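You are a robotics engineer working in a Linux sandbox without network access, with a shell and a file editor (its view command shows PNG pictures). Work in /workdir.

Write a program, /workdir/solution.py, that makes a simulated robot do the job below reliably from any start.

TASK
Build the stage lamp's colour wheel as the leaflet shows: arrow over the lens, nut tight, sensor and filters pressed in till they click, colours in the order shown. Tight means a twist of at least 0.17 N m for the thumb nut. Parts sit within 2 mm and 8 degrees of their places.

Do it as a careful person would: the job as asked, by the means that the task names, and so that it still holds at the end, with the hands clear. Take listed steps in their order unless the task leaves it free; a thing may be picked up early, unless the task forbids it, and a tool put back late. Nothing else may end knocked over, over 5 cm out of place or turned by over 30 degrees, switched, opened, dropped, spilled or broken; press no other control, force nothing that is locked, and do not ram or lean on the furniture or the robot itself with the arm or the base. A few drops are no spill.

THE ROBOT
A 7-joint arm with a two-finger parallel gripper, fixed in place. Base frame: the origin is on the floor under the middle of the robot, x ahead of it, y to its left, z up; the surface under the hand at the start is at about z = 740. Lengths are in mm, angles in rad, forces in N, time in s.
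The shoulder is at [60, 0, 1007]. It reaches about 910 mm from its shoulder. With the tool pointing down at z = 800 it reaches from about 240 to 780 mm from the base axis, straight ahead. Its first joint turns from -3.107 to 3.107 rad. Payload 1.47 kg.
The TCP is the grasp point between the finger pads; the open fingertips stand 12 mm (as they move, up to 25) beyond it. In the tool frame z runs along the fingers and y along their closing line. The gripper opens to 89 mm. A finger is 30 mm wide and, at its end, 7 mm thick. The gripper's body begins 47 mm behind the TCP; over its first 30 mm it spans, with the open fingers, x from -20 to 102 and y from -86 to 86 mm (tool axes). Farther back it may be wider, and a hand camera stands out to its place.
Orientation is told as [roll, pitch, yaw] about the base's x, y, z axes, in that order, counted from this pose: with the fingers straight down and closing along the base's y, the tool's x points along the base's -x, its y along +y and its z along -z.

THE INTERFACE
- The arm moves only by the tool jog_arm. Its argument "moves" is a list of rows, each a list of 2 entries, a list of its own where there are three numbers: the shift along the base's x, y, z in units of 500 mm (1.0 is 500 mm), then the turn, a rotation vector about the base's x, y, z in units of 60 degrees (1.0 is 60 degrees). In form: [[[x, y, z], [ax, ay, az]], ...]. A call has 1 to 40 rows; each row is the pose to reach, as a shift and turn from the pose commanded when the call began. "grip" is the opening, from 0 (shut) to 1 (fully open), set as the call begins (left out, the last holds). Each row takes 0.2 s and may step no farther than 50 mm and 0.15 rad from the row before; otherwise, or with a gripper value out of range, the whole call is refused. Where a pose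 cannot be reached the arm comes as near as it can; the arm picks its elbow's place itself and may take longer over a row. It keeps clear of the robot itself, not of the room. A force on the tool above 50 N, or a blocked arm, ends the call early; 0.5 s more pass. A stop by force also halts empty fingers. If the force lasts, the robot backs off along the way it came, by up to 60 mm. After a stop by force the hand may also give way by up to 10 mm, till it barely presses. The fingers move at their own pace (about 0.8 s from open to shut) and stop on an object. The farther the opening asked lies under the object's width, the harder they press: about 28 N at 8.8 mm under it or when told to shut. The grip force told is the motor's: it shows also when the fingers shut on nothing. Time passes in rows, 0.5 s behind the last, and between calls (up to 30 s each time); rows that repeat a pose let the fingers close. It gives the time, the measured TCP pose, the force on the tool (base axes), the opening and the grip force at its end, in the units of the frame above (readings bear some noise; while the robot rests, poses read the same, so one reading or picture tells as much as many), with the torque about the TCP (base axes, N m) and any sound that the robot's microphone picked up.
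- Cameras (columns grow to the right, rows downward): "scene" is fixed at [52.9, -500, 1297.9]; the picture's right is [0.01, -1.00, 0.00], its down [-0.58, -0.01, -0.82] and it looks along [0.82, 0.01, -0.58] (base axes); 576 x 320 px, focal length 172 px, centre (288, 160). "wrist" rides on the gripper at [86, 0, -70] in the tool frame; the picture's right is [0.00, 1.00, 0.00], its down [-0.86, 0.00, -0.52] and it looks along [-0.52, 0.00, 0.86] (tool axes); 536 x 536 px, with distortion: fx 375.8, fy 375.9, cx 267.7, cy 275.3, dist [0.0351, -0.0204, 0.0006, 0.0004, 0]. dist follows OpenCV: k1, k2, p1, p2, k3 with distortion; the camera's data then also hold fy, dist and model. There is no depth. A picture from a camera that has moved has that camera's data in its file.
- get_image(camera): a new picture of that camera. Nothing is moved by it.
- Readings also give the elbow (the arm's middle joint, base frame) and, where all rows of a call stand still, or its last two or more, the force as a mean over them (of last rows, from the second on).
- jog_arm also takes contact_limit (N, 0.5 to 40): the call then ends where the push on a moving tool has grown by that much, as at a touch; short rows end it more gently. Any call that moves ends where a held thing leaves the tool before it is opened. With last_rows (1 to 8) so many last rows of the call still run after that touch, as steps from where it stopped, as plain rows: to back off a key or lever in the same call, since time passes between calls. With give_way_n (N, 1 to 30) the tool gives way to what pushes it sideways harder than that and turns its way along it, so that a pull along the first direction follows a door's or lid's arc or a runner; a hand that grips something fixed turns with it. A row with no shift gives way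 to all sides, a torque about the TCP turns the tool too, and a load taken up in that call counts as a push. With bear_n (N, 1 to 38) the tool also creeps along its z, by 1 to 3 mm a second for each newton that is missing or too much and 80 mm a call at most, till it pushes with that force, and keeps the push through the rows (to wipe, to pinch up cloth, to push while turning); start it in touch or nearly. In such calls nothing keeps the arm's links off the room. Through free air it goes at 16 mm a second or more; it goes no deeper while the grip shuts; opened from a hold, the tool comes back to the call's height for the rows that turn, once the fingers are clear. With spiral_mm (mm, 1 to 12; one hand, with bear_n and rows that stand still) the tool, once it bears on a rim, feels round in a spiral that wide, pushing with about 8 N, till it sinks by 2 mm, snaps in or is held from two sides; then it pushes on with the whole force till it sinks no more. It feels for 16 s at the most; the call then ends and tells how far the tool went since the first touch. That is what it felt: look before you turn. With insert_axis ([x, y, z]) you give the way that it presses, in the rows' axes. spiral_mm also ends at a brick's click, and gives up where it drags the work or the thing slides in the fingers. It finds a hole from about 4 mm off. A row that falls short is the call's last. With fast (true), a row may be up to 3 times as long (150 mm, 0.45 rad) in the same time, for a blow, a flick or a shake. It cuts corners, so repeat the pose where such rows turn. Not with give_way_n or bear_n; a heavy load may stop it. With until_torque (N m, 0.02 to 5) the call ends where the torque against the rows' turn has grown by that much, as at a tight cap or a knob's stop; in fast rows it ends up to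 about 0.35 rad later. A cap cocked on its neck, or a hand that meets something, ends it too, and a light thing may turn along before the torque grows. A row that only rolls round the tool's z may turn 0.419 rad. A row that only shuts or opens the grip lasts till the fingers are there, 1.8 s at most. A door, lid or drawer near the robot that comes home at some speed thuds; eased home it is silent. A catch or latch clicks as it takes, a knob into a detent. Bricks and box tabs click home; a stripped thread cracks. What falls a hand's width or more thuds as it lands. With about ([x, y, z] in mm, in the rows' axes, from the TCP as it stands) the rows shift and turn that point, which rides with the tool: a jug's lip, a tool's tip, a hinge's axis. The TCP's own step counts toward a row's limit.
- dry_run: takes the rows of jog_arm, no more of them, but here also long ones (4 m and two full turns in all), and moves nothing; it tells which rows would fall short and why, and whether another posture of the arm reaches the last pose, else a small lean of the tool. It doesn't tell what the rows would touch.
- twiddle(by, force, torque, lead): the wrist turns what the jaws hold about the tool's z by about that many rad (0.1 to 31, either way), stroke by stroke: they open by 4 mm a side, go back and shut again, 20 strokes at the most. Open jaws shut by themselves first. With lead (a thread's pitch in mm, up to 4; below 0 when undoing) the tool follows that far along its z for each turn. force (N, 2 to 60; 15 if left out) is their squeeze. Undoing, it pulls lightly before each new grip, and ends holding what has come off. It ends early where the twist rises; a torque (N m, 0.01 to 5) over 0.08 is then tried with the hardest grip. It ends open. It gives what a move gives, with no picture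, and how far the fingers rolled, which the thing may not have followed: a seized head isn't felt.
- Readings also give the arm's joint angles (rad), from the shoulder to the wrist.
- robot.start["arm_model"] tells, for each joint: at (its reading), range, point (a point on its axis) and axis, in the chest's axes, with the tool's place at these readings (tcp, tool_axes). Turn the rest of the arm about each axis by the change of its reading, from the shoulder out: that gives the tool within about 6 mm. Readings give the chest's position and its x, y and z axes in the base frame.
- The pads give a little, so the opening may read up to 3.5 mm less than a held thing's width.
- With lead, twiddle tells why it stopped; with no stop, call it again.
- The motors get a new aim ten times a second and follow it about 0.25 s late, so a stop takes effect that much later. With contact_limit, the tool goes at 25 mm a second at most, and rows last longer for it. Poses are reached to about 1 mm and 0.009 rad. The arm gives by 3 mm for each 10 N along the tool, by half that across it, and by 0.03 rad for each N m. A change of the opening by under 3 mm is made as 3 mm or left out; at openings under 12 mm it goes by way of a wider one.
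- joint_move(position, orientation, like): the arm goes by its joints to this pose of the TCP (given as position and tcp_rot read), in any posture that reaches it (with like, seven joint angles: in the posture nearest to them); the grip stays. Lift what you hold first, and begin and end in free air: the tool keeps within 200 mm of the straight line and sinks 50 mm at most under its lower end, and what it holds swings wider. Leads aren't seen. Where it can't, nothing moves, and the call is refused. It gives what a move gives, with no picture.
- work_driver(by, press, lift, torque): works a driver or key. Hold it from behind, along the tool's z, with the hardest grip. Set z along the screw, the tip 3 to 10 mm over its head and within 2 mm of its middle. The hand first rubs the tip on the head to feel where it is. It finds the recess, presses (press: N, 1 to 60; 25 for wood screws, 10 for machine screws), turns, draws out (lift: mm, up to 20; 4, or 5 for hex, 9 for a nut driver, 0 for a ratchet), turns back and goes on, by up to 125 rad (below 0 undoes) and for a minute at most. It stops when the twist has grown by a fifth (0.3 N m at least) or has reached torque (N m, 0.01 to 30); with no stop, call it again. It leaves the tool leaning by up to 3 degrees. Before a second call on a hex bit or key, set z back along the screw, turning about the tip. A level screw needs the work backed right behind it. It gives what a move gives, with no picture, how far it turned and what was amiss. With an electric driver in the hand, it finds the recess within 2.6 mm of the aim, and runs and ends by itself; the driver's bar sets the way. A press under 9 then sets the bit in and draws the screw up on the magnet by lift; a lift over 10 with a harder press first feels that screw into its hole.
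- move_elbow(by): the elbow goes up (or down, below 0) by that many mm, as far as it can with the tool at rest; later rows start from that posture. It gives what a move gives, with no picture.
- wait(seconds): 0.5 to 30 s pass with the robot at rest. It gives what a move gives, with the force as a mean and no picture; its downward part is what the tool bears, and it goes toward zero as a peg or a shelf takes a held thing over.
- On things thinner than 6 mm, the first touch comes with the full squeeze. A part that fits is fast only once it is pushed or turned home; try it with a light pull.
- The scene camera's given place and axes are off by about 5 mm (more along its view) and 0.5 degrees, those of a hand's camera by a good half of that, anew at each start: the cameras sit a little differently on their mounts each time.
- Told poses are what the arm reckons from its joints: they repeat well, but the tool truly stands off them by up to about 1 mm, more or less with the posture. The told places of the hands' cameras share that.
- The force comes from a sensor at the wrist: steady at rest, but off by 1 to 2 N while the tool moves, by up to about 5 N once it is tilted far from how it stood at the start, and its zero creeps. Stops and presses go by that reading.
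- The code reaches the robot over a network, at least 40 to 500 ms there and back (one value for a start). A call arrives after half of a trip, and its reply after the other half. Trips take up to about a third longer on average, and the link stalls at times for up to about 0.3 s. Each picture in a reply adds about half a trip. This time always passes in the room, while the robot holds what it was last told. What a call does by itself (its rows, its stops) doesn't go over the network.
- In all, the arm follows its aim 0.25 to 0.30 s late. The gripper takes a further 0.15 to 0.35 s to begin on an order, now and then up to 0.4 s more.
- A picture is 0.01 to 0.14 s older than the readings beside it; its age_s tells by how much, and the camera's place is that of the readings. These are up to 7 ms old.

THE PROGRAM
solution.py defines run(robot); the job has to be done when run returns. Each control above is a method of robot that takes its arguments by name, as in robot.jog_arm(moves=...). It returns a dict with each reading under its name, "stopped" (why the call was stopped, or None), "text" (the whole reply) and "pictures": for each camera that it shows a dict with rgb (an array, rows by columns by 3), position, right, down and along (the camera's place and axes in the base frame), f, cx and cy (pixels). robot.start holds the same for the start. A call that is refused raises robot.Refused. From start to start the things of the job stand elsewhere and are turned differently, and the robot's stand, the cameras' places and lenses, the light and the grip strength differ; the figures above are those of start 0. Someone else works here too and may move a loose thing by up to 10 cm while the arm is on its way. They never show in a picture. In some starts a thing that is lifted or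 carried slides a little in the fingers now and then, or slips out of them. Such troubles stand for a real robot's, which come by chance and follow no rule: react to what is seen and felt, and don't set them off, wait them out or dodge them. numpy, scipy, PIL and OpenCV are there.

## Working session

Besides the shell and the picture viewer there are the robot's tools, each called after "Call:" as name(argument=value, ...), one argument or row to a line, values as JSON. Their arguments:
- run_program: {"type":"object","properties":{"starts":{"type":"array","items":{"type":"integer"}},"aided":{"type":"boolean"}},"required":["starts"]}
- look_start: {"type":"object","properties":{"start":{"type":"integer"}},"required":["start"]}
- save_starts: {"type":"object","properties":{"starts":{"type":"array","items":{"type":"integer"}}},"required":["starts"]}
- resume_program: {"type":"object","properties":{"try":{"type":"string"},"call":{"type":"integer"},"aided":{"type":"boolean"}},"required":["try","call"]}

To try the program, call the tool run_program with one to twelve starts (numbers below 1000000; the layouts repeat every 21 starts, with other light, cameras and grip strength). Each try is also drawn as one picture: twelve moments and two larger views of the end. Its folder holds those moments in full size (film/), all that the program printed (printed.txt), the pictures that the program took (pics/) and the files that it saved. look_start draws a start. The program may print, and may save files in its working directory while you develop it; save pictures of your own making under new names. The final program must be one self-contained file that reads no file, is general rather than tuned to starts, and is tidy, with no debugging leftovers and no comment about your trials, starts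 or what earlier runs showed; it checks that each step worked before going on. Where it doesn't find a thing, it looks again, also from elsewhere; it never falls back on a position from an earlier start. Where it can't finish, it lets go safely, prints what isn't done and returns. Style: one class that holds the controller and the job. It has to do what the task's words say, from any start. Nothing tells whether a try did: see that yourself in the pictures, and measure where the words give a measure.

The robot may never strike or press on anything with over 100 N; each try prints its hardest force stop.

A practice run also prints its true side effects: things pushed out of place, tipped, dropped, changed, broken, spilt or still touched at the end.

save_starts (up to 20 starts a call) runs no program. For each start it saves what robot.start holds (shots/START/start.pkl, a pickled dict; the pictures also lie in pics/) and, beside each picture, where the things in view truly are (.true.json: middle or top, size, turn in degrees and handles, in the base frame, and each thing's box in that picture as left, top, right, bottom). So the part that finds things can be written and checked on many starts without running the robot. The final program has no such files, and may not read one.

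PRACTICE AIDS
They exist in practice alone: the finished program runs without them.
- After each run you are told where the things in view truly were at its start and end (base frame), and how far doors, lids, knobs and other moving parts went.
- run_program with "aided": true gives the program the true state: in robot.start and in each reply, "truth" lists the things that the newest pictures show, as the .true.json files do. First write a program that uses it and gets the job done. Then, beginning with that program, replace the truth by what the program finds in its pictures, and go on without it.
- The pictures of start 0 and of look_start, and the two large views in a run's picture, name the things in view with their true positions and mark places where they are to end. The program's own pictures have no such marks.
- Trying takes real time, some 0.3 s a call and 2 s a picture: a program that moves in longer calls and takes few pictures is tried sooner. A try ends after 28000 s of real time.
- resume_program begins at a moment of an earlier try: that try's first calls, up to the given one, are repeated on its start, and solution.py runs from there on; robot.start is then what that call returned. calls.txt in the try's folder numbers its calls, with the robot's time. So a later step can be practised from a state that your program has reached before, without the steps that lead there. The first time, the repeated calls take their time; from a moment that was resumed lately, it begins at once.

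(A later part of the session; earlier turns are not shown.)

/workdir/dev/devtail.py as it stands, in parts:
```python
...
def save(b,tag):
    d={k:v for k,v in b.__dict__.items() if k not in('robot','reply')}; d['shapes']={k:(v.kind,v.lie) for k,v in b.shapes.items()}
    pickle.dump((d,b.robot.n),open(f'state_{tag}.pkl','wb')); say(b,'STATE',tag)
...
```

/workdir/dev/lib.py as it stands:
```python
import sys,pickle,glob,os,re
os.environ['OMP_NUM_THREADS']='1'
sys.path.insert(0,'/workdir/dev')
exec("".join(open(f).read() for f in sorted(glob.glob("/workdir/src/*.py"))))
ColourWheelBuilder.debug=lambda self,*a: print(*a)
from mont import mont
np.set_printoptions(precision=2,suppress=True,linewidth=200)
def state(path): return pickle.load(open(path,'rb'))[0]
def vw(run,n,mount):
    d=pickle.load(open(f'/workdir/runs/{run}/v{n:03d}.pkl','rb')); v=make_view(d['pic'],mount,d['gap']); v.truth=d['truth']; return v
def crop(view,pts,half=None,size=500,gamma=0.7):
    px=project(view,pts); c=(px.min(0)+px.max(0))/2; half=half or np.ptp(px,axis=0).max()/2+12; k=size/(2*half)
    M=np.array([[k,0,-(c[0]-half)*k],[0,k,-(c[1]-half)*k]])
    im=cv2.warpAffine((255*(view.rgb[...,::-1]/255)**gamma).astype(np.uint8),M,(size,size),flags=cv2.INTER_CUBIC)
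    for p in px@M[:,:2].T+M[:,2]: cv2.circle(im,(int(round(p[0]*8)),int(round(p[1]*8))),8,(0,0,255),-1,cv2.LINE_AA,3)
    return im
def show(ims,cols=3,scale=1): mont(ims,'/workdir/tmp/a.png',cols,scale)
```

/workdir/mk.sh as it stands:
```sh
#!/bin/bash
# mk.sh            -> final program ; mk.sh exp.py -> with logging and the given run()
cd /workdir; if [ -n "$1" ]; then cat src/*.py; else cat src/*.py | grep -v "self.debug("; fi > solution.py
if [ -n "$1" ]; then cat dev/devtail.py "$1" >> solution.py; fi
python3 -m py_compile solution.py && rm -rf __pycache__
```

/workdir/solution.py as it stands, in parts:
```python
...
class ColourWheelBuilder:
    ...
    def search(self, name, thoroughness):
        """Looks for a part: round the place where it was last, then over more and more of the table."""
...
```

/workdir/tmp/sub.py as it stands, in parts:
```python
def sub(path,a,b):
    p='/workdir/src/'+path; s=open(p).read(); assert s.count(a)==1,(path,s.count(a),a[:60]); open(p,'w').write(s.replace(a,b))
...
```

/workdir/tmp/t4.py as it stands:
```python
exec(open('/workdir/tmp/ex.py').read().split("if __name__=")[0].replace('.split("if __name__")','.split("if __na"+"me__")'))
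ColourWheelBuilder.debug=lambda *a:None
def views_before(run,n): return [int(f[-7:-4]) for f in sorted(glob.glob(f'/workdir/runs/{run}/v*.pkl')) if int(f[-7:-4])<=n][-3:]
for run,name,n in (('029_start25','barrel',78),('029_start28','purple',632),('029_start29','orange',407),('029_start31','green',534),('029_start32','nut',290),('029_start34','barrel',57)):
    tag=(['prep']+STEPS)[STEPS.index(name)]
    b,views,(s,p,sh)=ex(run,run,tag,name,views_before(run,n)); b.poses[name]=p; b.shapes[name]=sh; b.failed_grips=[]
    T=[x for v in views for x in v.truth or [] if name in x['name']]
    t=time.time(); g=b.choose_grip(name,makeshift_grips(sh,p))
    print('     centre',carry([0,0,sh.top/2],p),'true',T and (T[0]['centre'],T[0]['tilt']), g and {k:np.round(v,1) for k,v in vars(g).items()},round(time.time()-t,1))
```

```bash
cd /workdir && cat src/e_hand.py src/f_job.py src/z_run.py
```

```text
    # ------------------------------------------------------------ taking and setting down

    def on_table(self, name):
        return is_level(self.poses[name]) and self.poses[name][2] < self.table + 1

    def choose_grip(self, name, grips):
        """The roomiest, plainest grip that the arm can reach and that is unlike those that failed, or None."""
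        rated = []
        for grip in grips:
            place, axes = grip_pose(self.poses[name], grip)
            twist = self.twist(place, axes)
            if twist > (0.2 if grip.lean == TIPPING_LEAN else 0.9 if grip.lean else 2.5):
                continue
            closed = hand_points(grip.width) @ axes.T + place
            if min(closed[:, 2].min() - self.table, self.clearance(closed, without=name)) < 0.3:
                continue
            merit = -grip.drawback - twist * (0.7 + 6 * grip.lean) - sum(
                12 * np.exp(-2 * np.linalg.norm(turn_of(axes @ other.T)) - np.linalg.norm(place - at) / 15)
                for at, other in self.failed_grips)
            for spare in (8.0, 4.0):
                room = self.hand_clearance(place, axes, grip.width + 2 * spare, without=name)
                if room > 0.5:
                    rated.append((merit + min(room, 6) + 0.4 * spare, grip.width + 2 * spare, grip, place, axes))
        for _, opening, grip, place, axes in sorted(rated, key=lambda r: -r[0]):
            if self.reaches(place, axes):
                grip.opening = opening
                return grip
        return None

    def locate(self, name, view):
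        """Measures in a close view where and how a loose part rests."""
        expected, on_table = self.poses[name], self.on_table(name)
        starts = [] if on_table else [(expected, self.shapes[name])]
        for shape in lookalikes(self.shapes[name]) if on_table else []:
            span, reach = (260, 130) if shape in LAID_OUT else (80, 25)
            hits = [(score, pose) for score, seen, pose in detect(view, shape, expected[2], expected, span)
                    if seen == name and apart(pose, expected) < reach]
            if not hits:
                continue
            pose = max(hits, key=lambda hit: hit[0])[1]
            if shape is DISC:
                starts += [(find_arrow(view, pose), shape)]
            elif shape.round:
                starts += [(np.r_[pose[:3], expected[3]], shape)]
            else:
                starts += [(start, shape) for start in (pose, pose + [0, 0, 0, PI]) if identify(view, shape, start)]
        fits = []
        for start, shape in starts:
            pose, share = fit_pose([view], shape, start)
            as_expected = shape is self.shapes[name] and abs(wrap(pose[3] - expected[3])) < PI / 2
            fits.append((share + 0.07 * as_expected, pose, shape))
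        self.debug("locate", name, [(round(s, 2), p.round(2), sh.lie) for s, p, sh in sorted(fits, key=lambda f: -f[0])[:2]])
        if not any(share > (0.55 if on_table else 0.45) for share, _, _ in fits):
            raise Mishap(f"the {name} is not where it was")
        _, self.poses[name], self.shapes[name] = max(fits, key=lambda fit: fit[0])

    def grasp(self, name, grips):
        """Closes the fingers on a part by one of these grips; tells whether any of them could be used."""
        grip, expected, shape = self.choose_grip(name, grips), self.poses[name], self.shapes[name]
        if grip is None:
            return False
        place, axes = grip_pose(expected, grip)
        self.failed_grips.append((place, axes))
        self.travel(hover(place, axes), axes, gap=grip.opening)
        self.locate(name, self.look())
        pose = self.poses[name]
        if self.shapes[name] is not shape or apart(pose, expected) > 6 or abs(wrap(pose[3] - expected[3])) > 0.2:
            self.failed_grips.pop()
            raise Outdated
        (place, axes), (origin, own_axes) = grip_pose(pose, grip), frame_of(pose)
        way = UP if grip.plumb else own_axes[:, 2]
        depth = ((carry(shape.hull, pose) - origin) @ way).max() - grip.point[2]
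        above = place + way * (depth + 6)
        self.move(above, axes)
        self.settle(above)
        if not self.move(place, step=4, contact_limit=5) and np.linalg.norm(self.place - place) > min(depth - 4, 5):
            raise Mishap(f"something is in the way at the {name}")
        self.set_gap(grip.width - 10)
        if abs(self.gap - grip.width + 1) > 3.5:
            raise Mishap(f"the fingers missed the {name}")
        self.failed_grips = []
        self.held = SimpleNamespace(name=name, origin=(origin - self.place) @ self.axes * [1, 0, 1],
                                    axes=self.axes.T @ own_axes, hull=shape.hull, grip=grip, gap=self.gap)
        return True

    def tool_for(self, pose):
        """The tool's place and axes that bring the held part to a pose."""
        origin, own_axes = frame_of(pose)
        axes = own_axes @ self.held.axes.T
        return origin - axes @ self.held.origin, axes

    def release(self, spare=8.0):
        self.held = None
        self.set_gap(self.gap + 2 * spare)

    def find_room(self, yaw=None, then=None):
        """A pose on bare table for the held part, turned by yaw from the arm's line or as suits the wrist.

        The hand must have room to put it there, and then to take it by another grip.
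        """
        if yaw is None:
            closing_line = self.held.axes[1]
            yaw = -PI / 2 - np.arctan2(closing_line[1], closing_line[0])
        size = np.abs(self.held.hull[:, :2]).max()
        for spot in self.free_spots(max(size + 20, 45), self.place):
            pose = np.r_[spot, self.azimuth(spot) + yaw]
            poses = [self.tool_for(pose)] + ([grip_pose(pose, then)] if then else [])
            if all(self.hand_clearance(*p, self.gap + 20) > 15 and self.reaches(*p) for p in poses):
                return pose
        raise Mishap(f"there is no room for the {self.held.name}")

    def set_down(self, pose):
        """Lowers the held part onto the table and lets go."""
        name, (place, axes) = self.held.name, self.tool_for(pose)
        self.travel(place + UP * 20, axes)
        self.move(place - UP * 6, step=2, contact_limit=3)
        self.debug("set down", self.place - place)
        self.poses[name] = pose
        self.release()
        self.move(hover(self.aim[0], axes))

    def bring_near(self, name):
        """Moves a part to a free place on the table where it can be taken from straight above."""
        if not self.grasp(name, makeshift_grips(self.shapes[name], self.poses[name])):
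            raise Mishap(f"the {name} cannot be reached")
        if not self.on_table(name):
            if not self.rise(12, step=3, contact_limit=4):
                self.clicked = self.is_seated(name, within=6)
                self.release()
                raise Mishap(f"the {name} is fast where it is")
            # It may hang askew.
            self.held.hull = np.vstack([self.held.hull, self.held.hull - UP * 14])
        self.set_down(self.find_room())

    def tip_up(self, name):
        """Takes a part one step on towards standing: within reach, in line with the arm, or a quarter turn up."""
        shape, pose = self.shapes[name], self.poses[name]
        x, width, origin, axes, lie = shape.tipping
        tipping = make_grip((x, 0, shape.floor), width, 0.0, TIPPING_LEAN)
        if shape.round:
            pose[3] = self.azimuth(pose) + PI
        if self.on_table(name) and self.grasp(name, [tipping]):
            held, self.shapes[name] = self.held, SHAPES[shape.kind, lie]
            held.origin, held.axes = held.origin + held.axes @ origin, held.axes @ axes
            held.hull = self.shapes[name].hull
            self.set_down(self.find_room())
        elif self.on_table(name) and not self.failed_grips and self.grasp(
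                name, [grip for grip in grips_on(shape) if abs(wrap(grip.yaw)) < 2]):
            self.set_down(self.find_room(PI, tipping))
        else:
            self.bring_near(name)

    # ------------------------------------------------------------ the job

    def seat(self, name):
        """The pose in which a part is home."""
        plate = self.poses["plate"]
        point = HOLES[name] + UP * FLANGE_TOP if name in WHEEL else dict(
            barrel=(0, LENS_Y, PLATE_TOP), sensor=(SOCKET_X, 0, PLATE_TOP), disc=(0, 0, FLANGE_TOP),
            collar=(0, 0, FLANGE_TOP + HUB_TOP), nut=(0, 0, FLANGE_TOP + HUB_TOP + ROUND["collar"][2]))[name]
        return np.r_[carry(point, plate), plate[3]]

    def is_seated(self, name, within=2.2):
        pose, seat, shape = self.poses[name], self.seat(name), self.shapes[name]
        askew = 0 if shape.round else wrap(2 * (pose[3] - seat[3])) / 2 if name == "sensor" else wrap(pose[3] - seat[3])
        return (shape.lie == "upright" and np.linalg.norm(pose[:3] - seat[:3]) < within
                and np.abs([askew, *pose[4:]]).max() < np.radians(6))

    def final_yaw(self, name, grip):
        """The tool's yaw at the seat, or None where the wrist cannot turn that far."""
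        seat = self.seat(name)
        middle = self.azimuth(seat) + PI
        if name in ("sensor", "disc"):
            yaws = [seat[3] + grip.yaw]
        elif name in WHEEL:
            yaws = seat[3] + np.arctan2(HOLES[name][1], HOLES[name][0]) + np.array(ENDWISE)
        elif name == "barrel":
            yaws = seat[3] + np.array(ENDWISE)
        else:
            yaws = [middle]
        yaw = min(yaws, key=lambda y: abs(wrap(y - middle)))
        return yaw if abs(wrap(yaw - middle)) < 2.3 else None

    def mounting_grips(self, name):
        return [grip for grip in grips_on(self.shapes[name]) if self.final_yaw(name, grip) is not None]

    def seat_for(self, name, grip):
        """A part's seat, with a round part turned as suits the hand."""
        seat = self.seat(name)
        return np.r_[seat[:3], self.final_yaw(name, grip) - grip.yaw] if self.shapes[name].round else seat

    def wheel_outline(self):
        """The mounted disc as it looks now (rim, empty holes, filters), and the solids that hide parts of it."""
        outline = [DISC_FACE] + [FILTER.outline[::2] + [x, y, 0, 0, 0, 0, 0] if name in self.fitted
                                 else circle(HOLE_RADIUS, DISC_TOP, x, y, sign=1, step=3)
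                                 for name, (x, y, _) in HOLES.items()]
        tall = HUB_TOP + sum(ROUND[name][2] for name in ("collar", "nut") if name in self.fitted)
        solids = [FILTER.hull + HOLES[name] for name in WHEEL if name in self.fitted]
        return np.vstack(outline), solids + [cylinder(16, DISC_TOP, tall)]

    def track_plate(self, view):
        """Measures the plate by its own marks, or by the disc once that is mounted. Gives how far it had moved."""
        mounted = "disc" in self.fitted
        outline, solids = self.wheel_outline() if mounted else (PLATE_MARKS, [MOTOR_BODY])
        raised, spread = np.array([0, 0, FLANGE_TOP * mounted, 0]), [5, 5, 1e-3, 0.2]
        known = self.poses["plate"] + raised
        pose, share = fit_outline([(view, outline)], frame_of, known, spread, solids=solids)
        if share < 0.45:
            _, pose = match_outline(view, lambda yaw: outline, known[2], known, 480, 2.0,
                                    known[3] + np.radians(np.arange(-60, 61, 3)))[0]
            pose, share = fit_outline([(view, outline)], frame_of, find_arrow(view, pose) if mounted else pose,
                                      spread, solids=solids)
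        self.debug("base", pose, round(share, 2))
        if share < 0.45:
            raise Mishap("the motor plate is not where it was")
        self.poses["plate"] = pose - raised
        self.poses.update({name: self.seat(name) for name in self.fitted})
        return apart(pose, known)

    def fit_held(self, view, start, shift, tilt, reaches):
        """How the held part shows against where it is thought to be, as a shift (mm) and a turn (1/100 rad)."""
        held, shape, (place, axes) = self.held, self.shapes[self.held.name], tool_frame(view)
        if shape is not DISC:
            view = SimpleNamespace(**{**vars(view), "clear": np.ones_like(view.clear)})

        def frame(v):
            return place + axes @ (held.origin + v[:3]), axes @ turn(v[3:] / 100) @ held.axes

        spread = [*shift, 0.1 * tilt, tilt, 1e-3 if shape.round else 2.0]
        return fit_outline([(view, edges_of(view, shape, *frame(start)))], frame, start, spread, reaches)

    def memorise_held(self):
        """Notes how the part looks in the fingers before it is lifted."""
        held = self.held
        held.looks, held.share = self.fit_held(self.look(), np.zeros(6), (1.5, 1, 0.7), 0.3, (8, 5, 3, 2))
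        self.debug("reference", held.looks, round(held.share, 2))
        if held.share < 0.5 or np.abs(held.looks[:3]).max() > 3.5:
            self.release()
            raise Mishap(f"the {held.name} is gripped off its middle")

    def measure_slide(self, view):
        """Measures how far the part has slid in the fingers, and blanks it out of the view."""
        held, (place, axes) = self.held, tool_frame(view)
        looks, share = self.fit_held(view, held.looks, (1, 1, 1e-3), 1e-3, (4, 2.5, 2))
        self.debug("in hand", (looks - held.looks)[:2], round(share, 2))
        if share < 0.85 * held.share or np.abs(looks - held.looks)[:2].max() > 0.8:
            fits = [self.fit_held(view, held.looks + [x, 0, z, 0, 0, 0], (2, 1, 2), 5, (10, 6, 4, 2.5, 2))
                    for x, z in ((0, 0), (4, 0), (-4, 0), (0, 4), (8, 0), (-8, 0), (0, 8))]
            looks, best = max(fits, key=lambda fit: fit[1])
            slide = (looks - held.looks) * (best > share + 0.12 or np.linalg.norm((looks - held.looks)[:3]) > 2)
            self.debug("SLID", looks - held.looks, round(best, 2), slide.any())
            held.origin, held.axes = held.origin + slide[:3], turn(slide[3:] / 100) @ held.axes
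            if best < 0.5 or abs(slide[0]) > 3.5 or abs(slide[4]) > 6 or slide[2] < -1.5:
                raise Mishap(f"the {held.name} sits askew in the fingers")
        view.clear &= 1 - silhouette(view, (held.hull @ held.axes.T + held.origin) @ axes.T + place)

    def fetch(self, name):
        """Gets a part to stand upright on the table within reach, and takes it from straight above."""
        for _ in range(16):
            with suppress(Outdated):
                if self.shapes[name].tipping:
                    self.tip_up(name)
                elif self.on_table(name) and self.grasp(name, self.mounting_grips(name)):
                    return
                else:
                    self.bring_near(name)
        raise Mishap(f"the {name} cannot be taken from above")

    def return_to(self, name):
        """Brings the open fingers round a part that is at its seat already."""
        grip = self.mounting_grips(name)[0]
        place, axes = grip_pose(self.seat_for(name, grip), grip)
        self.travel(np.r_[place[:2], self.table + 175], axes, gap=grip.width + 8)
        self.track_plate(self.look())
        place, axes = grip_pose(self.seat_for(name, grip), grip)
        above = place + UP * (self.shapes[name].top + 6)
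        self.move(above, axes)
        self.settle(above)
        if not self.move(place + UP * 2, step=3, contact_limit=4):
            raise Mishap(f"something is in the way at the {name}")

    def insert(self, name):
        """Lowers the held part onto its seat."""
        seat = self.seat(name)[2] - self.table
        on_shaft = name in ("disc", "collar", "nut")
        entry = SHAFT_TOP if on_shaft else dict(barrel=RING_TOP, sensor=SOCKET_TOP).get(name, FLANGE_TOP + DISC_TOP)
        over, near = UP * ((150 if name == "disc" else 112) - seat), UP * (entry + 6 - seat)
        # The nut comes to rest on its thread, and the sensor and the filters on their catches.
        short = 7.0 if name == "nut" else 2.4 if name == "sensor" or name in WHEEL else 1.5
        self.memorise_held()
        for _ in range(3):
            place, axes = self.tool_for(self.seat_for(name, self.held.grip))
            self.travel(place + over - axes[:, 0] * (95 if name == "disc" else 10), axes)
            view = self.look()
            self.measure_slide(view)
            if self.track_plate(view) > 8:
                continue
            place, axes = self.tool_for(self.seat_for(name, self.held.grip))
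            self.move(place + over, axes)
            self.move(place + near)
            self.settle(place + near)
            for limit, enough in ((3, short - 0.5), (6, short)):
                self.move_to_height(place[2] - 3, step=1.5, contact_limit=limit)
                self.debug("touch", name, self.place - place)
                if self.place[2] - place[2] <= enough:
                    return
            self.nudge([0, 0, 0], 5, bear_n=6, spiral_mm=3)
            self.move(self.place, axes)
            self.debug("spiral", self.place - place, self.stopped)
            if self.place[2] - place[2] <= short:
                return
            self.move(place + over)
        raise Mishap(f"the {name} does not go into its place")

    def press(self, name):
        """Presses a part from above, harder and harder, until it clicks."""
        top = self.seat(name)[:3] + UP * self.shapes[name].top
        gap = 13 if name in WHEEL else 0
        above = top + UP * (tip_length(gap) + 7)
        self.move_to_height(above[2])
        self.set_gap(gap)
        self.settle(above)
        self.move(above - UP * 10, step=1.5, contact_limit=3)
        proud = self.place[2] - tip_length(self.gap) - top[2]
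        if not self.stopped or proud > 4.5:
            raise Mishap(f"the {name} is not felt in its place")
        idle, inward, leant, force = self.force, -heading(self.azimuth(top)), np.zeros(3), 0
        while not self.clicked and force < 38:
            # The arm's give would push the fingers outwards as the force grows.
            shift = 1.3 * inward + 0.2 * (self.force - idle) * [1, 1, 0]
            force, leant = min(force + 6.5, 38), leant + shift
            self.nudge(shift, 5, bear_n=force)
        if not self.clicked:
            self.nudge(-3 * UP, 3)
        self.debug("press", name, force, round(proud, 1), self.clicked, leant, self.force)
        self.nudge(UP * 0.6 * force - leant, 3)
        self.rise(12)
        if not self.clicked:
            raise Mishap(f"the {name} did not click")

    def centre_collar(self):
        """The collar has play on the shaft; shifts it until it shows in the middle."""
        self.set_gap(2 * ROUND["collar"][0] - 10)
        for _ in range(4):
            view = self.look()
            self.track_plate(view)
            seat = self.seat("collar")
            pose, share = fit_pose([view], self.shapes["collar"], seat)
            self.debug("centre", pose - seat, round(share, 2))
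            if share < 0.45 or apart(pose, seat) < 0.8:
                return
            self.move(self.aim[0] + (seat - pose)[:3])

    def withstands(self, torque):
        """Turns the nut on with the hardest grip; tells whether the twist rose to this torque."""
        self.unwind()
        self.set_gap(0)
        rows = [[[0, 0, 0], [0, 0, -0.0175 * k * 3 / PI]] for k in range(1, 31)]
        self.note(self.robot.jog_arm(moves=rows, until_torque=torque))
        self.aim = (self.place, self.axes)
        risen = "torque" in self.stopped
        self.set_gap(36)
        return risen

    def tighten(self):
        """Runs the nut down its thread and tightens it."""
        rolled = 0.0
        while rolled < 70:
            self.note(self.robot.twiddle(by=20 if rolled < 40 else 6, force=15, torque=TIGHT, lead=1.0))
            self.aim = (self.place, self.axes)
            if self.gap < 15:
                raise Mishap("the nut has come off the shaft")
            rolled += max(self.reply["fingers rolled"], 5.0)
            if (self.stopped or rolled > 40) and (self.withstands(TIGHT) or self.withstands(TIGHT_ENOUGH)):
                return
        raise Mishap("the nut does not get tight")

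    def check(self, name):
        """Looks whether a part sits in its place."""
        shape = self.shapes[name]
        self.move_to_height(self.table + (175 if name in ("disc", "collar", "nut") else 150))
        self.set_gap(70)
        view = self.look()
        if name != "disc":
            with suppress(Mishap):
                self.track_plate(view)
        seat = self.seat(name)
        self.poses[name], share = fit_pose([view], shape, find_arrow(view, seat) if name == "disc" else seat)
        self.debug("check", name, self.poses[name] - seat, round(share, 2), identify(view, shape, self.poses[name]))
        if share < 0.45 or not self.is_seated(name):
            raise Mishap(f"the {name} is not seen in its place")

    def fit(self, name, attempt):
        """One step of the leaflet. After a mishap, a part at its seat is by turns finished there or taken out."""
        if attempt or name not in self.poses:
            self.search(name, thoroughness=(attempt - 1) % 4)
        if self.is_seated(name, within=6) and (attempt % 2 or self.clicked):
            self.return_to(name)
        else:
            self.fetch(name)
            self.insert(name)
        self.held, self.poses[name] = None, self.seat(name)
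        if name == "collar":
            self.centre_collar()
        if name == "nut":
            self.tighten()
        else:
            self.release(3.0 if name in WHEEL else 6.0)
        if (name == "sensor" or name in WHEEL) and not self.clicked:
            self.press(name)
        self.check(name)
        self.fitted.append(name)

    def inspect(self):
        """Looks at the finished wheel from above, and gives the filters that do not show in their holes."""
        view = self.survey([self.station_over(self.poses["plate"])])[0]
        self.track_plate(view)
        return [name for name in WHEEL if identify(view, FILTER, self.seat(name)) != name]

    def let_go(self):
        """Puts down what is held, opens the fingers and lifts the hand clear."""
        if self.held:
            with suppress(Mishap):
                self.set_down(self.find_room())
        if self.held:
            with suppress(Mishap):
                self.move_to_height(self.table, step=3, contact_limit=3)
        self.release(4.0)
        self.move_to_height(max(self.aim[0][2], self.table + 150))

    def regroup(self):
        """Brings the arm back into its plain posture, high over the table."""
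        self.move_to_height(self.table + 335)
        self.unwind()
        self.swing_to(*self.station_pose(*SURVEY[1]))

    def persist(self, step, *arguments):
        """Tries a step until it works; tells whether it did."""
        self.clicked, self.failed_grips = False, []
        for attempt in range(ATTEMPTS):
            try:
                if attempt > 1:
                    self.regroup()
                step(*arguments, attempt)
                return True
            except (Mishap, self.robot.Refused) as trouble:
                self.debug("MISHAP", trouble)
                print(f"Trouble: {trouble}.")
                with suppress(self.robot.Refused):
                    self.let_go()
        return False

    def build(self):
        if not (self.persist(self.prepare) and all(self.persist(self.fit, name) for name in STEPS)):
            print("Not done:", ", ".join(name for name in STEPS if name not in self.fitted))
            return
        try:
            amiss = self.inspect()
            print("Not seen in their holes: " + ", ".join(amiss) if amiss else "The colour wheel is built.")
        except Mishap as trouble:
            print(f"All parts are fitted, but at the last look {trouble}.")


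def run(robot):
    ColourWheelBuilder(robot).build()
```

```bash
cd /workdir && sed -n 295,316p src/a_head.py; sed -n 1,85p src/b_vision.py; cat tmp/ex.py; cat dev/s.sh dev/last.sh
```

```text
    for grip, aside, higher in product([] if shape is DISC else grips_on(shape), (0, -8, 8), range(0, 15, 2)):
        line = tilt @ heading(grip.yaw + PI / 2)
        yaw = np.arctan2(line[1], line[0]) - PI / 2
        x, y, z = tilt @ [*grip.point[:2], shape.top / 2] + aside * heading(yaw) + UP * (higher - 8)
        drawback = 4 + 0.3 * abs(aside) + higher + 25 * abs(line[2])
        if z < (shape.hull @ tilt[2]).max() - 5:
            grips.append(make_grip((x, y, z), grip.width, yaw, drawback=drawback, plumb=True))
    return grips


def grip_pose(pose, grip):
    """The tool's place and axes for a grip on a part at this pose."""
    pose = pose[:4] if grip.plumb else pose
    axes = frame_of(pose)[1] @ tool(grip.yaw, grip.lean)
    behind = min(15.0, 2.5 / max(np.tan(grip.lean), 0.01))
    corner = carry(grip.point + heading(grip.yaw) * behind, pose)
    return corner - axes @ [-15, 0, tip_length(grip.width)], axes


def hover(place, axes):
    """From where the camera sees what the fingers are to take at a place."""
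    return place + UP * 25 - axes[:, 2] * 45


# ---------------------------------------------------------------- pictures

def make_view(picture, mount, gap):
    """A wrist picture with its camera's place, corrected by the mount's error."""
    u, _, v = np.linalg.svd(np.array([picture[k] for k in ("right", "down", "along")], float).T)
    view = SimpleNamespace(
        rgb=picture["rgb"], told_place=np.array(picture["position"], float), told_axes=u @ v,
        focal=np.array([picture["f"], picture.get("fy", picture["f"])]), gap=gap,
        middle=np.array([picture["cx"], picture["cy"]]),
        lens=np.array(picture.get("dist", np.zeros(5)), float))
    view.smooth = cv2.GaussianBlur(view.rgb.astype(np.float32), (0, 0), 0.7)
    set_mount(view, mount)
    mask_fingers(view)
    view.table = table_colour(view)
    return view


def set_mount(view, mount):
    """The mount's error is a shift (mm) and a turn (mrad) in the camera's axes."""
    view.place = view.told_place + view.told_axes @ mount[:3]
    view.axes = view.told_axes @ turn(mount[3:] / 1000)


def tool_frame(view):
    """The tool's place and axes when the picture was taken."""
    axes = view.told_axes @ CAMERA_AXES.T
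    return view.told_place - axes @ CAMERA_PLACE, axes


def project(view, points):
    c = (np.asarray(points, float) - view.place) @ view.axes
    depth = np.maximum(c[..., 2], 1e-3)
    x, y, k = c[..., 0] / depth, c[..., 1] / depth, view.lens
    r = np.minimum(x * x + y * y, 2.0)
    gain = 1 + r * (k[0] + r * (k[1] + r * k[4]))
    return view.middle + view.focal * np.stack(
        [x * gain + 2 * k[2] * x * y + k[3] * (r + 2 * x * x),
         y * gain + 2 * k[3] * x * y + k[2] * (r + 2 * y * y)], axis=-1)


def silhouette(view, points):
    mask = np.zeros(view.rgb.shape[:2], np.uint8)
    pixels = np.clip(project(view, points), -4000, 4000).astype(np.int32)
    return cv2.fillConvexPoly(mask, cv2.convexHull(pixels), 1)


def mask_fingers(view, margin=1.0):
    """Notes which pixels show the scene rather than the fingers."""
    place, axes = tool_frame(view)
    view.clear = np.ones(view.rgb.shape[:2], np.uint8)
    section = [(-margin, margin), (7.5 + margin, margin), (11 + margin, -12), (14 + margin, -42),
               (45, -52), (-margin, -65)]
    for side in (-1, 1):
        corners = [[x, side * (view.gap / 2 + y), tip_length(view.gap) + z]
                   for x in (-15 - margin, 15 + margin) for y, z in section]
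        view.clear &= 1 - silhouette(view, np.array(corners) @ axes.T + place)
    view.clear[:3], view.clear[-3:], view.clear[:, :3], view.clear[:, -3:] = 0, 0, 0, 0


def sample(view, points, image=None):
    """What the picture shows at these points of the room."""
    pixels = project(view, points).astype(np.float32)
    flat = pixels.reshape(-1, pixels.shape[-2], 2)
    image = view.smooth if image is None else image
    values = cv2.remap(image, flat[..., 0], flat[..., 1], cv2.INTER_LINEAR)
    return values.reshape(pixels.shape[:-1] + image.shape[2:])


def grid(centre, z, size, step):
    """A level square of size by size points; rows run along y and columns along x."""
    ticks = (np.arange(size) - size // 2) * step
    x, y = np.meshgrid(centre[0] + ticks, centre[1] + ticks)
    return np.dstack([x, y, np.full_like(x, z)])


def edge_field(view, points):
    """Edge directions on a grid, as complex numbers of doubled angle and length up to one."""
    image = np.sqrt(sample(view, points) + 10)
    gx, gy = (cv2.Sobel(image, cv2.CV_32F, *order) / 8 for order in ((1, 0), (0, 1)))
    field = ((gx + 1j * gy) ** 2).mean(axis=2)
    clear = cv2.erode(sample(view, points, view.clear), np.ones((3, 3), np.uint8))
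    return field / (np.abs(field) + 0.12 ** 2) * clear

exec(open('/workdir/tmp/off.py').read().split("if __name__")[0])
def ex(run,src,tag,name,ns):
    b=builder(src,tag); views=[vw(run,n,b.mount) for n in ns]; b.survey=lambda s: views; b.held=None
    t=time.time(); r=b.examine(name,b.poses['plate']); print('  ->',run,name,round(r[0],2),r[1],r[2].lie,round(time.time()-t,1),'s'); return b,views,r
if __name__=='__main__':
    ColourWheelBuilder.debug=lambda *a:None
    ex('026_start23','023_start23','sensor','disc',(242,244,246))
    ex('026_start23','023_start23','sensor','disc',(258,260,262))
    ex('025_start21','023_start21','barrel','sensor',(115,117,119))
#!/bin/bash
# s.sh run from-pattern lines
cd /workdir; dev/lg.sh $1 | grep -v -E " base|in hand|reference|touch|check|press|calibrate| level " | sed -E "s/np.float64//g; s/[][()',{}]//g; s/ +/ /g" | awk -v p="$2" '$0~p{f=1} f' | cut -c1-${4:-125} | head -$3
#!/bin/bash
# last.sh K [lines] : summaries of the last K runs
cd /workdir; for r in $(ls runs | tail -$1); do dev/lg.sh $r | grep -v -E " base|in hand|reference|touch|check|press|calibrate" | sed -E "s/np.float64//g; s/[][()',]//g; s/ +/ /g" | cut -c1-170 | head -${2:-22}; done
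```

```bash
cd /workdir && sed -i 's/{k:np.round(v,1) for k,v in vars(g).items()}/{k:np.round(np.array(v,float),1).tolist() for k,v in vars(g).items()}/' tmp/t4.py && ./mk.sh dev/full.py && timeout 550 python3 tmp/t4.py 2>&1 | cut -c1-300; cat dev/full.py dev/x4.py
```

```text
  -> 029_start25 barrel 0.68 [469.42 175.36 808.01   0.     0.51  -0.47] inverted 22.3 s
     centre [462.94 168.26 819.53] true ([464.0, 168.0, 818.0], 41) {'point': [-6.5, -7.1, 3.5], 'width': 34.0, 'yaw': -2.3, 'lean': 0.0, 'plumb': 1.0, 'drawback': 4.7, 'opening': 50.0} 3.1
  -> 029_start28 purple 0.73 [542.85 172.53 798.93   1.57   0.53   0.05] lying 9.1 s
     centre [543.56 165.18 811.41] true ([544.0, 166.0, 811.0], 40) {'point': [-7.3, -0.7, 10.5], 'width': 29.0, 'yaw': -3.1, 'lean': 0.0, 'plumb': 1.0, 'drawback': 11.2, 'opening': 45.0} 0.2
  -> 029_start29 orange 0.72 [486.92 267.   794.57   4.09  -0.46  -0.5 ] lying 16.0 s
     centre [480.28 273.14 805.9 ] true ([480.0, 275.0, 805.0], 91) {'point': [-0.9, -1.0, 5.3], 'width': 14.0, 'yaw': -1.6, 'lean': 0.0, 'plumb': 1.0, 'drawback': 10.3, 'opening': 30.0} 0.1
  -> 029_start31 green 0.74 [598.19 174.39 792.14   3.6   -0.41   0.19] lying 13.6 s
     centre [600.79 180.1  805.21] true ([601.0, 180.0, 805.0], 77) {'point': [-4.9, -4.0, 9.1], 'width': 29.0, 'yaw': 0.1, 'lean': 0.0, 'plumb': 1.0, 'drawback': 14.8, 'opening': 45.0} 0.2
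  -> 029_start32 nut 0.84 [567.07 116.13 791.92   0.     0.4    0.16] upright 14.4 s
     centre [568.21 113.2  798.73] true ([568.0, 114.0, 797.0], 24) {'point': [1.1, -2.9, 8.8], 'width': 23.8, 'yaw': -4.4, 'lean': 0.0, 'plumb': 1.0, 'drawback': 14.2, 'opening': 39.8} 1.3
  -> 029_start34 barrel 0.55 [740.5  505.64 740.49   3.59] lying 12.9 s
     centre [740.5  505.64 757.49] true [] {'point': [8.0, 0.0, 9.5], 'width': 34.0, 'yaw': 0.0, 'lean': 0.7, 'plumb': 0.0, 'drawback': 19.1, 'opening': 50.0} 0.3
trace('fit','bring_near','set_down','tip_up','search')
def run(robot):
    start(robot).build()
import glob,re
trace('fit','bring_near','set_down','tip_up','search')
def run(robot):
    c=[]
    for f in sorted(glob.glob('/workdir/runs/*/log.txt')):
        if not os.path.exists(os.path.dirname(f)+'/state_prep.pkl'): continue
        L=open(f).read().split('\n')
        for i,l in enumerate(L[:-1]):
            m='MISHAP' in L[i+1] and re.search(r'^#(\d+) (\d+)s .* p\[([^\]]*)\]',l)
            if m: c.append((np.linalg.norm(np.array(eval(m[3]))-robot.start['position'])+0.1*abs(int(m[2])-robot.start['clock']),f,int(m[1]),[l.split()[4] for l in L[:i] if '> fit' in l][-1:]))
    d,f,n,(name,)=min(c); tag=(['prep']+STEPS)[STEPS.index(name)]
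    b=restore(robot,os.path.dirname(f)+f'/state_{tag}.pkl'); b.robot.n=n; b.failed_grips=[]; b.held=None
    b.note(robot.start); b.aim=(b.place,b.axes); b.robot.gap=b.gap
    b.poses[name]=np.r_[b.place[:2],b.table,0]; b.let_go()
    print(round(d,1),f,name,b.persist(lambda name,attempt: b.fit(name,attempt+1),name))
```

```bash
cd /workdir && for s in 25 28 29 31 32; do echo == $s; grep -B1 MISHAP runs/029_start$s/log.txt | grep -E "^#|MISHAP" | cut -c1-90 | paste - - | awk '{print $1,$2,$0}' | sed -E 's/ #[0-9]+ .*MISHAP/ MISHAP/' | cut -c1-100 | head -12; done; ./mk.sh dev/x4.py
```

```text
== 25
#32 69s MISHAP the fingers missed the barrel
#66 111s MISHAP the barrel slipped out of the fingers
#103 216s MISHAP the barrel cannot be reached
#145 339s MISHAP the fingers missed the barrel
#190 462s MISHAP the hand did not get where it was sent
== 28
#129 248s MISHAP the disc slipped out of the fingers
#172 image MISHAP the disc is nowhere in sight
#211 image MISHAP the disc is nowhere in sight
#282 618s MISHAP the collar slipped out of the fingers
#424 997s MISHAP the orange slipped out of the fingers
#488 1093s MISHAP the red slipped out of the fingers
#623 1314s MISHAP the purple slipped out of the fingers
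#632 1325s MISHAP the purple cannot be reached
#644 1352s MISHAP the purple cannot be reached
#683 1460s MISHAP the purple cannot be reached
#722 1587s MISHAP the purple cannot be reached
== 29
#39 86s MISHAP the barrel slipped out of the fingers
#197 353s MISHAP the nut slipped out of the fingers
#215 394s MISHAP the nut slipped out of the fingers
#399 872s MISHAP the orange slipped out of the fingers
#410 899s MISHAP the orange is not where it was
#422 918s MISHAP the orange cannot be reached
#459 1035s MISHAP the orange is not where it was
#494 1136s MISHAP the orange cannot be reached
== 31
#114 182s MISHAP the disc slipped out of the fingers
#199 342s MISHAP the collar slipped out of the fingers
#265 554s MISHAP the collar is not where it was
#357 694s MISHAP the collar sits askew in the fingers
#525 1114s MISHAP the green slipped out of the fingers
#534 1122s MISHAP the green cannot be reached
#546 1149s MISHAP the green cannot be reached
#567 1194s MISHAP the green cannot be reached
#595 1294s MISHAP the green cannot be reached
== 32
#33 76s MISHAP the fingers missed the barrel
#66 127s MISHAP the barrel slipped out of the fingers
#281 449s MISHAP the nut slipped out of the fingers
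#290 458s MISHAP the nut cannot be reached
#302 486s MISHAP the nut cannot be reached
#336 598s MISHAP the nut cannot be reached
#370 704s MISHAP the nut cannot be reached
```

Call:
resume_program(
  try="029_start32",
  call=281,
  aided=true,
)

```text
start 32: the program ran to its end; ended at 706 s after 55 calls; force stops 0; side effects: none; picture: runs/030_start32/film.png
truly, at the start (base frame, mm): motor plate middle [553.0, 82.0, 786.0], turned 7.0 degrees; lens barrel middle [788.0, 6.0, 755.0], turned -8.0 degrees; wheel disc middle [652.0, 404.0, 749.0], turned 53.0 degrees; clamp collar middle [730.0, -206.0, 744.0], turned 59.0 degrees; wheel sensor middle [692.0, -131.0, 747.0], turned 124.0 degrees; thumb nut middle [760.0, 182.0, 747.0], turned -155.0 degrees; red filter middle [434.0, -153.0, 747.0], turned -83.0 degrees; orange filter middle [719.0, 232.0, 747.0], turned -79.0 degrees; yellow filter middle [823.0, 189.0, 747.0], turned 109.0 degrees; green filter middle [722.0, -29.0, 747.0], turned -3.0 degrees; teal filter middle [572.0, 261.0, 747.0], turned 42.0 degrees; blue filter middle [794.0, -123.0, 747.0], turned 128.0 degrees; purple filter middle [581.0, -82.0, 747.0], turned 12.0 degrees; pink filter middle [787.0, 291.0, 747.0], turned -132.0 degrees
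truly, at the end (base frame, mm): motor plate middle [553.0, 82.0, 786.0], turned 7.0 degrees; lens barrel middle [535.0, 121.0, 764.0], turned 47.0 degrees; wheel disc middle [541.0, 70.0, 804.0], turned 7.0 degrees; clamp collar middle [541.0, 70.0, 817.0], turned 85.0 degrees; wheel sensor middle [632.0, 81.0, 776.0], turned 7.0 degrees; thumb nut middle [541.0, 70.0, 829.0], turned -94.0 degrees; red filter middle [434.0, -153.0, 747.0], turned -83.0 degrees; yellow filter middle [823.0, 189.0, 747.0], turned 109.0 degrees; green filter middle [722.0, -29.0, 747.0], turned -3.0 degrees; teal filter middle [572.0, 261.0, 747.0], turned 42.0 degrees; blue filter middle [794.0, -123.0, 747.0], turned 128.0 degrees; purple filter middle [581.0, -82.0, 747.0], turned 12.0 degrees
0.1 /workdir/runs/029_start32/log.txt nut True
```

Call:
resume_program(
  try="029_start25",
  call=66,
  aided=true,
)

```text
start 25: the program ran to its end; ended at 352 s after 98 calls; force stops 0; side effects: none; picture: runs/031_start25/film.png
truly, at the start (base frame, mm): motor plate middle [463.0, 188.0, 786.0], turned 64.0 degrees; lens barrel middle [565.0, 5.0, 755.0], turned -9.0 degrees; wheel disc middle [727.0, 466.0, 749.0], turned -45.0 degrees; clamp collar middle [623.0, 131.0, 744.0], turned 63.0 degrees; wheel sensor middle [559.0, -94.0, 747.0], turned 4.0 degrees; red filter middle [777.0, -193.0, 747.0], turned -16.0 degrees; orange filter middle [658.0, 186.0, 747.0], turned -143.0 degrees; yellow filter middle [392.0, -44.0, 747.0], turned -48.0 degrees; blue filter middle [760.0, -137.0, 747.0], turned 91.0 degrees; purple filter middle [712.0, -30.0, 747.0], turned -151.0 degrees
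truly, at the end (base frame, mm): motor plate middle [463.0, 188.0, 786.0], turned 64.0 degrees; lens barrel middle [420.0, 194.0, 764.0], turned -112.0 degrees; wheel disc middle [727.0, 466.0, 749.0], turned -45.0 degrees; wheel sensor middle [559.0, -94.0, 747.0], turned 4.0 degrees; red filter middle [777.0, -193.0, 747.0], turned -16.0 degrees; yellow filter middle [392.0, -44.0, 747.0], turned -48.0 degrees; blue filter middle [760.0, -137.0, 747.0], turned 91.0 degrees; purple filter middle [712.0, -30.0, 747.0], turned -151.0 degrees
0.3 /workdir/runs/029_start25/log.txt barrel True
```

Call:
resume_program(
  try="029_start31",
  call=525,
  aided=true,
)

```text
start 31: the program ran to its end; ended at 1226 s after 80 calls; force stops 0; side effects: none; picture: runs/032_start31/film.png
truly, at the start (base frame, mm): motor plate middle [537.0, 198.0, 786.0], turned 162.0 degrees; lens barrel middle [563.0, 20.0, 755.0], turned -103.0 degrees; wheel disc middle [473.0, 498.0, 749.0], turned 89.0 degrees; clamp collar middle [650.0, 28.0, 744.0], turned 4.0 degrees; wheel sensor middle [587.0, -96.0, 747.0], turned -32.0 degrees; red filter middle [752.0, -158.0, 747.0], turned -90.0 degrees; orange filter middle [408.0, 380.0, 747.0], turned -80.0 degrees; yellow filter middle [515.0, -183.0, 747.0], turned 65.0 degrees; teal filter middle [543.0, 363.0, 747.0], turned -73.0 degrees; blue filter middle [411.0, 21.0, 747.0], turned 53.0 degrees; purple filter middle [634.0, -269.0, 747.0], turned 18.0 degrees
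truly, at the end (base frame, mm): motor plate middle [537.0, 198.0, 786.0], turned 162.0 degrees; lens barrel middle [538.0, 154.0, 764.0], turned -31.0 degrees; wheel disc middle [553.0, 203.0, 804.0], turned 162.0 degrees; clamp collar middle [552.0, 203.0, 817.0], turned -23.0 degrees; wheel sensor middle [466.0, 232.0, 776.0], turned 162.0 degrees; thumb nut middle [553.0, 203.0, 829.0], turned 75.0 degrees; orange filter middle [408.0, 380.0, 747.0], turned -80.0 degrees; yellow filter middle [515.0, -183.0, 747.0], turned 65.0 degrees; green filter middle [551.0, 255.0, 802.0], turned 138.0 degrees; teal filter middle [543.0, 363.0, 747.0], turned -73.0 degrees; blue filter middle [411.0, 21.0, 747.0], turned 53.0 degrees; leaflet middle [871.0, 182.0, 873.0], turned -88.0 degrees
0.3 /workdir/runs/029_start31/log.txt green True
```

Call:
resume_program(
  try="029_start29",
  call=399,
  aided=true,
)

```text
start 29: the program ran to its end; ended at 1021 s after 82 calls; force stops 0; side effects: none; picture: runs/033_start29/film.png
truly, at the start (base frame, mm): motor plate middle [516.0, 280.0, 786.0], turned -167.0 degrees; lens barrel middle [556.0, -48.0, 755.0], turned -117.0 degrees; wheel disc middle [727.0, 420.0, 749.0], turned -92.0 degrees; clamp collar middle [687.0, 73.0, 744.0], turned 104.0 degrees; wheel sensor middle [419.0, 47.0, 747.0], turned 90.0 degrees; thumb nut middle [453.0, 130.0, 747.0], turned 114.0 degrees; red filter middle [632.0, 145.0, 747.0], turned 144.0 degrees; orange filter middle [396.0, 511.0, 747.0], turned 57.0 degrees; yellow filter middle [568.0, 38.0, 747.0], turned -144.0 degrees; green filter middle [624.0, 539.0, 747.0], turned 33.0 degrees; teal filter middle [712.0, 222.0, 747.0], turned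 -149.0 degrees; blue filter middle [706.0, 153.0, 747.0], turned 88.0 degrees; purple filter middle [605.0, -248.0, 747.0], turned 106.0 degrees; pink filter middle [604.0, 425.0, 747.0], turned 40.0 degrees
truly, at the end (base frame, mm): motor plate middle [516.0, 280.0, 786.0], turned -168.0 degrees; lens barrel middle [539.0, 241.0, 764.0], turned 53.0 degrees; wheel disc middle [528.0, 293.0, 804.0], turned -169.0 degrees; clamp collar middle [529.0, 293.0, 817.0], turned 124.0 degrees; wheel sensor middle [438.0, 273.0, 776.0], turned -167.0 degrees; thumb nut middle [527.0, 292.0, 829.0], turned -92.0 degrees; red filter middle [632.0, 145.0, 747.0], turned 144.0 degrees; orange filter middle [479.0, 274.0, 802.0], turned 110.0 degrees; yellow filter middle [479.0, 310.0, 802.0], turned -73.0 degrees; green filter middle [501.0, 337.0, 802.0], turned 23.0 degrees; teal filter middle [712.0, 222.0, 747.0], turned -149.0 degrees; blue filter middle [706.0, 153.0, 747.0], turned 88.0 degrees; pink filter middle [604.0, 425.0, 747.0], turned 40.0 degrees; leaflet middle [909.0, 160.0, 873.0], turned -90.0 degrees
0.4 /workdir/runs/029_start29/log.txt orange True
```

```bash
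cd /workdir && cp -r src src_v3 && cat src/*.py | grep -v "self.debug(" | awk 'length>120{print length": "$0}'; cat > tmp/unused.py <<'E'
import ast,re,sys
src=open('/workdir/solution.py').read(); t=ast.parse(src)
names=[n.name for n in ast.walk(t) if isinstance(n,(ast.FunctionDef,ast.ClassDef))]
for n in t.body:
    if isinstance(n,ast.Assign):
        names+=[x.id for tg in n.targets for x in ast.walk(tg) if isinstance(x,ast.Name)]
    if isinstance(n,(ast.Import,ast.ImportFrom)): names+=[a.asname or a.name for a in n.names]
for n in names:
    if len(re.findall(r'\b'+n+r'\b',src))<2: print('unused',n)
for f in ast.walk(t):
    if isinstance(f,ast.FunctionDef):
        st={x.id for x in ast.walk(f) if isinstance(x,ast.Name) and isinstance(x.ctx,ast.Store)}|{a.arg for a in f.args.args}
        ld={x.id for x in ast.walk(f) if isinstance(x,ast.Name) and isinstance(x.ctx,ast.Load)}
        for n in st-ld-{'_','self'}: print('local unused',f.name,n)
at=set(re.findall(r'self\.(\w+)',src))
for a in at:
    if len(re.findall(r'\.'+a+r'\b',src))<2 and not re.search(r'def '+a+r'\b',src): print('attr',a)
E
./mk.sh && python3 tmp/unused.py; wc solution.py
```

```text
121:                np.vstack([circle(r, z, step=10)[:, :3] for r, z in ((DISC_RADIUS, 0), (50, 0), (30, 0), (16, HUB_TOP))]),
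123:                np.vstack([DISC_FACE, circle(4.4, HUB_TOP, sign=1, step=1), circle(2.75, HUB_TOP, 0, -10.5, sign=1, step=1),
122:     return [shape] if shape.kind == "collar" else [SHAPES[shape.kind, lie] for lie in lies if (shape.kind, lie) in SHAPES]
123:     step, degrees, least, count = {"plate": (2.5, 3, 0.42, 1), "disc": (2.0, 4, 0.42, 1), "sensor": (1.5, 6, 0.55, 8)}.get(
unused __init__
 1493  9557 77778 solution.py
```

```bash
cd /workdir && python3 - <<'E'
exec(open('/workdir/tmp/sub.py').read())
import inspect
print(open('/workdir/tmp/sub.py').read())
E
ls shots | head -30; ls shots/1; ls tmp/*.png | head -50; ls runs | tail -60 | tr '\n' ' '
```

```text
def sub(path,a,b):
    p='/workdir/src/'+path; s=open(p).read(); assert s.count(a)==1,(path,s.count(a),a[:60]); open(p,'w').write(s.replace(a,b))
def between(path,a,b,new):
    p='/workdir/src/'+path; s=open(p).read(); i=s.index(a); j=s.index(b,i) if b else len(s); open(p,'w').write(s[:i]+new+s[j:])

0
1
10
11
12
13
14
15
16
17
18
19
2
3
4
5
6
7
8
9
pics
start.pkl
tmp/a.png
tmp/b.png
010_start2 011_start2 012_start2 013_start2 014_start2 015_start2 016_start0 016_start1 016_start3 016_start4 017_start10 017_start11 017_start12 017_start5 017_start6 017_start7 017_start8 017_start9 018_start7 019_start1 019_start10 019_start11 019_start4 019_start5 019_start6 019_start8 019_start9 020_start6 021_start11 022_start11 022_start13 022_start14 022_start15 022_start16 022_start17 022_start18 022_start19 023_start21 023_start23 023_start24 023_start27 023_start30 023_start33 024_start21 025_start21 026_start23 027_start30 028_start33 029_start22 029_start25 029_start26 029_start28 029_start29 029_start31 029_start32 029_start34 030_start32 031_start25 032_start31 033_start29 
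```

```bash
cd /workdir && cat tmp/off.py | head -30; ls runs/022_start13 | head -20 | tr '\n' ' '; ls shots/3/pics; python3 - <<'E'
from PIL import Image
import glob
ims=[]
for s in (0,3,7,11,14,18):
    f=sorted(glob.glob(f'/workdir/shots/{s}/pics/*scene.png'))[0]
    ims.append(Image.open(f).convert('RGB').crop((150,40,400,170)).resize((750,390),Image.LANCZOS))
W=Image.new('RGB',(1500,1170))
for k,i in enumerate(ims): W.paste(i,((k%2)*750,(k//2)*390))
W.save('/workdir/tmp/a.png')
E
```

```text
exec(open('/workdir/dev/lib.py').read())
import time
def builder(r,tag):
    s=state(f'/workdir/runs/{r}/state_{tag}.pkl'); b=ColourWheelBuilder.__new__(ColourWheelBuilder); b.__dict__.update(s)
    if 'parts' in s:
        b.poses=s['parts']; b.shapes={n:SHAPES[kind_of(n),'lying' if n=='sensor' and n not in b.fitted else 'upright'] for n in b.poses}
    else: b.shapes={k:SHAPES[v] for k,v in b.shapes.items()}
    return b
if __name__=='__main__':
  for r,tag,name,ns in (('017_start5','prep','barrel',(30,32,34,36)),('017_start11','barrel','sensor',(96,100,102))):
    b=builder(r,tag); b.poses.pop(name)
    for n in ns:
        t=time.time(); b.traces_of(name,[vw(r,n,b.mount)]); print(n,round(time.time()-t,1))
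calls.txt film film.png log.txt pics printed.txt solution.py state_barrel.pkl state_blue.pkl state_collar.pkl state_disc.pkl state_green.pkl state_nut.pkl state_orange.pkl state_pink.pkl state_prep.pkl state_purple.pkl state_red.pkl state_sensor.pkl state_teal.pkl 000_scene.json
000_scene.png
000_scene.true.json
000_wrist.json
000_wrist.png
000_wrist.true.json
```

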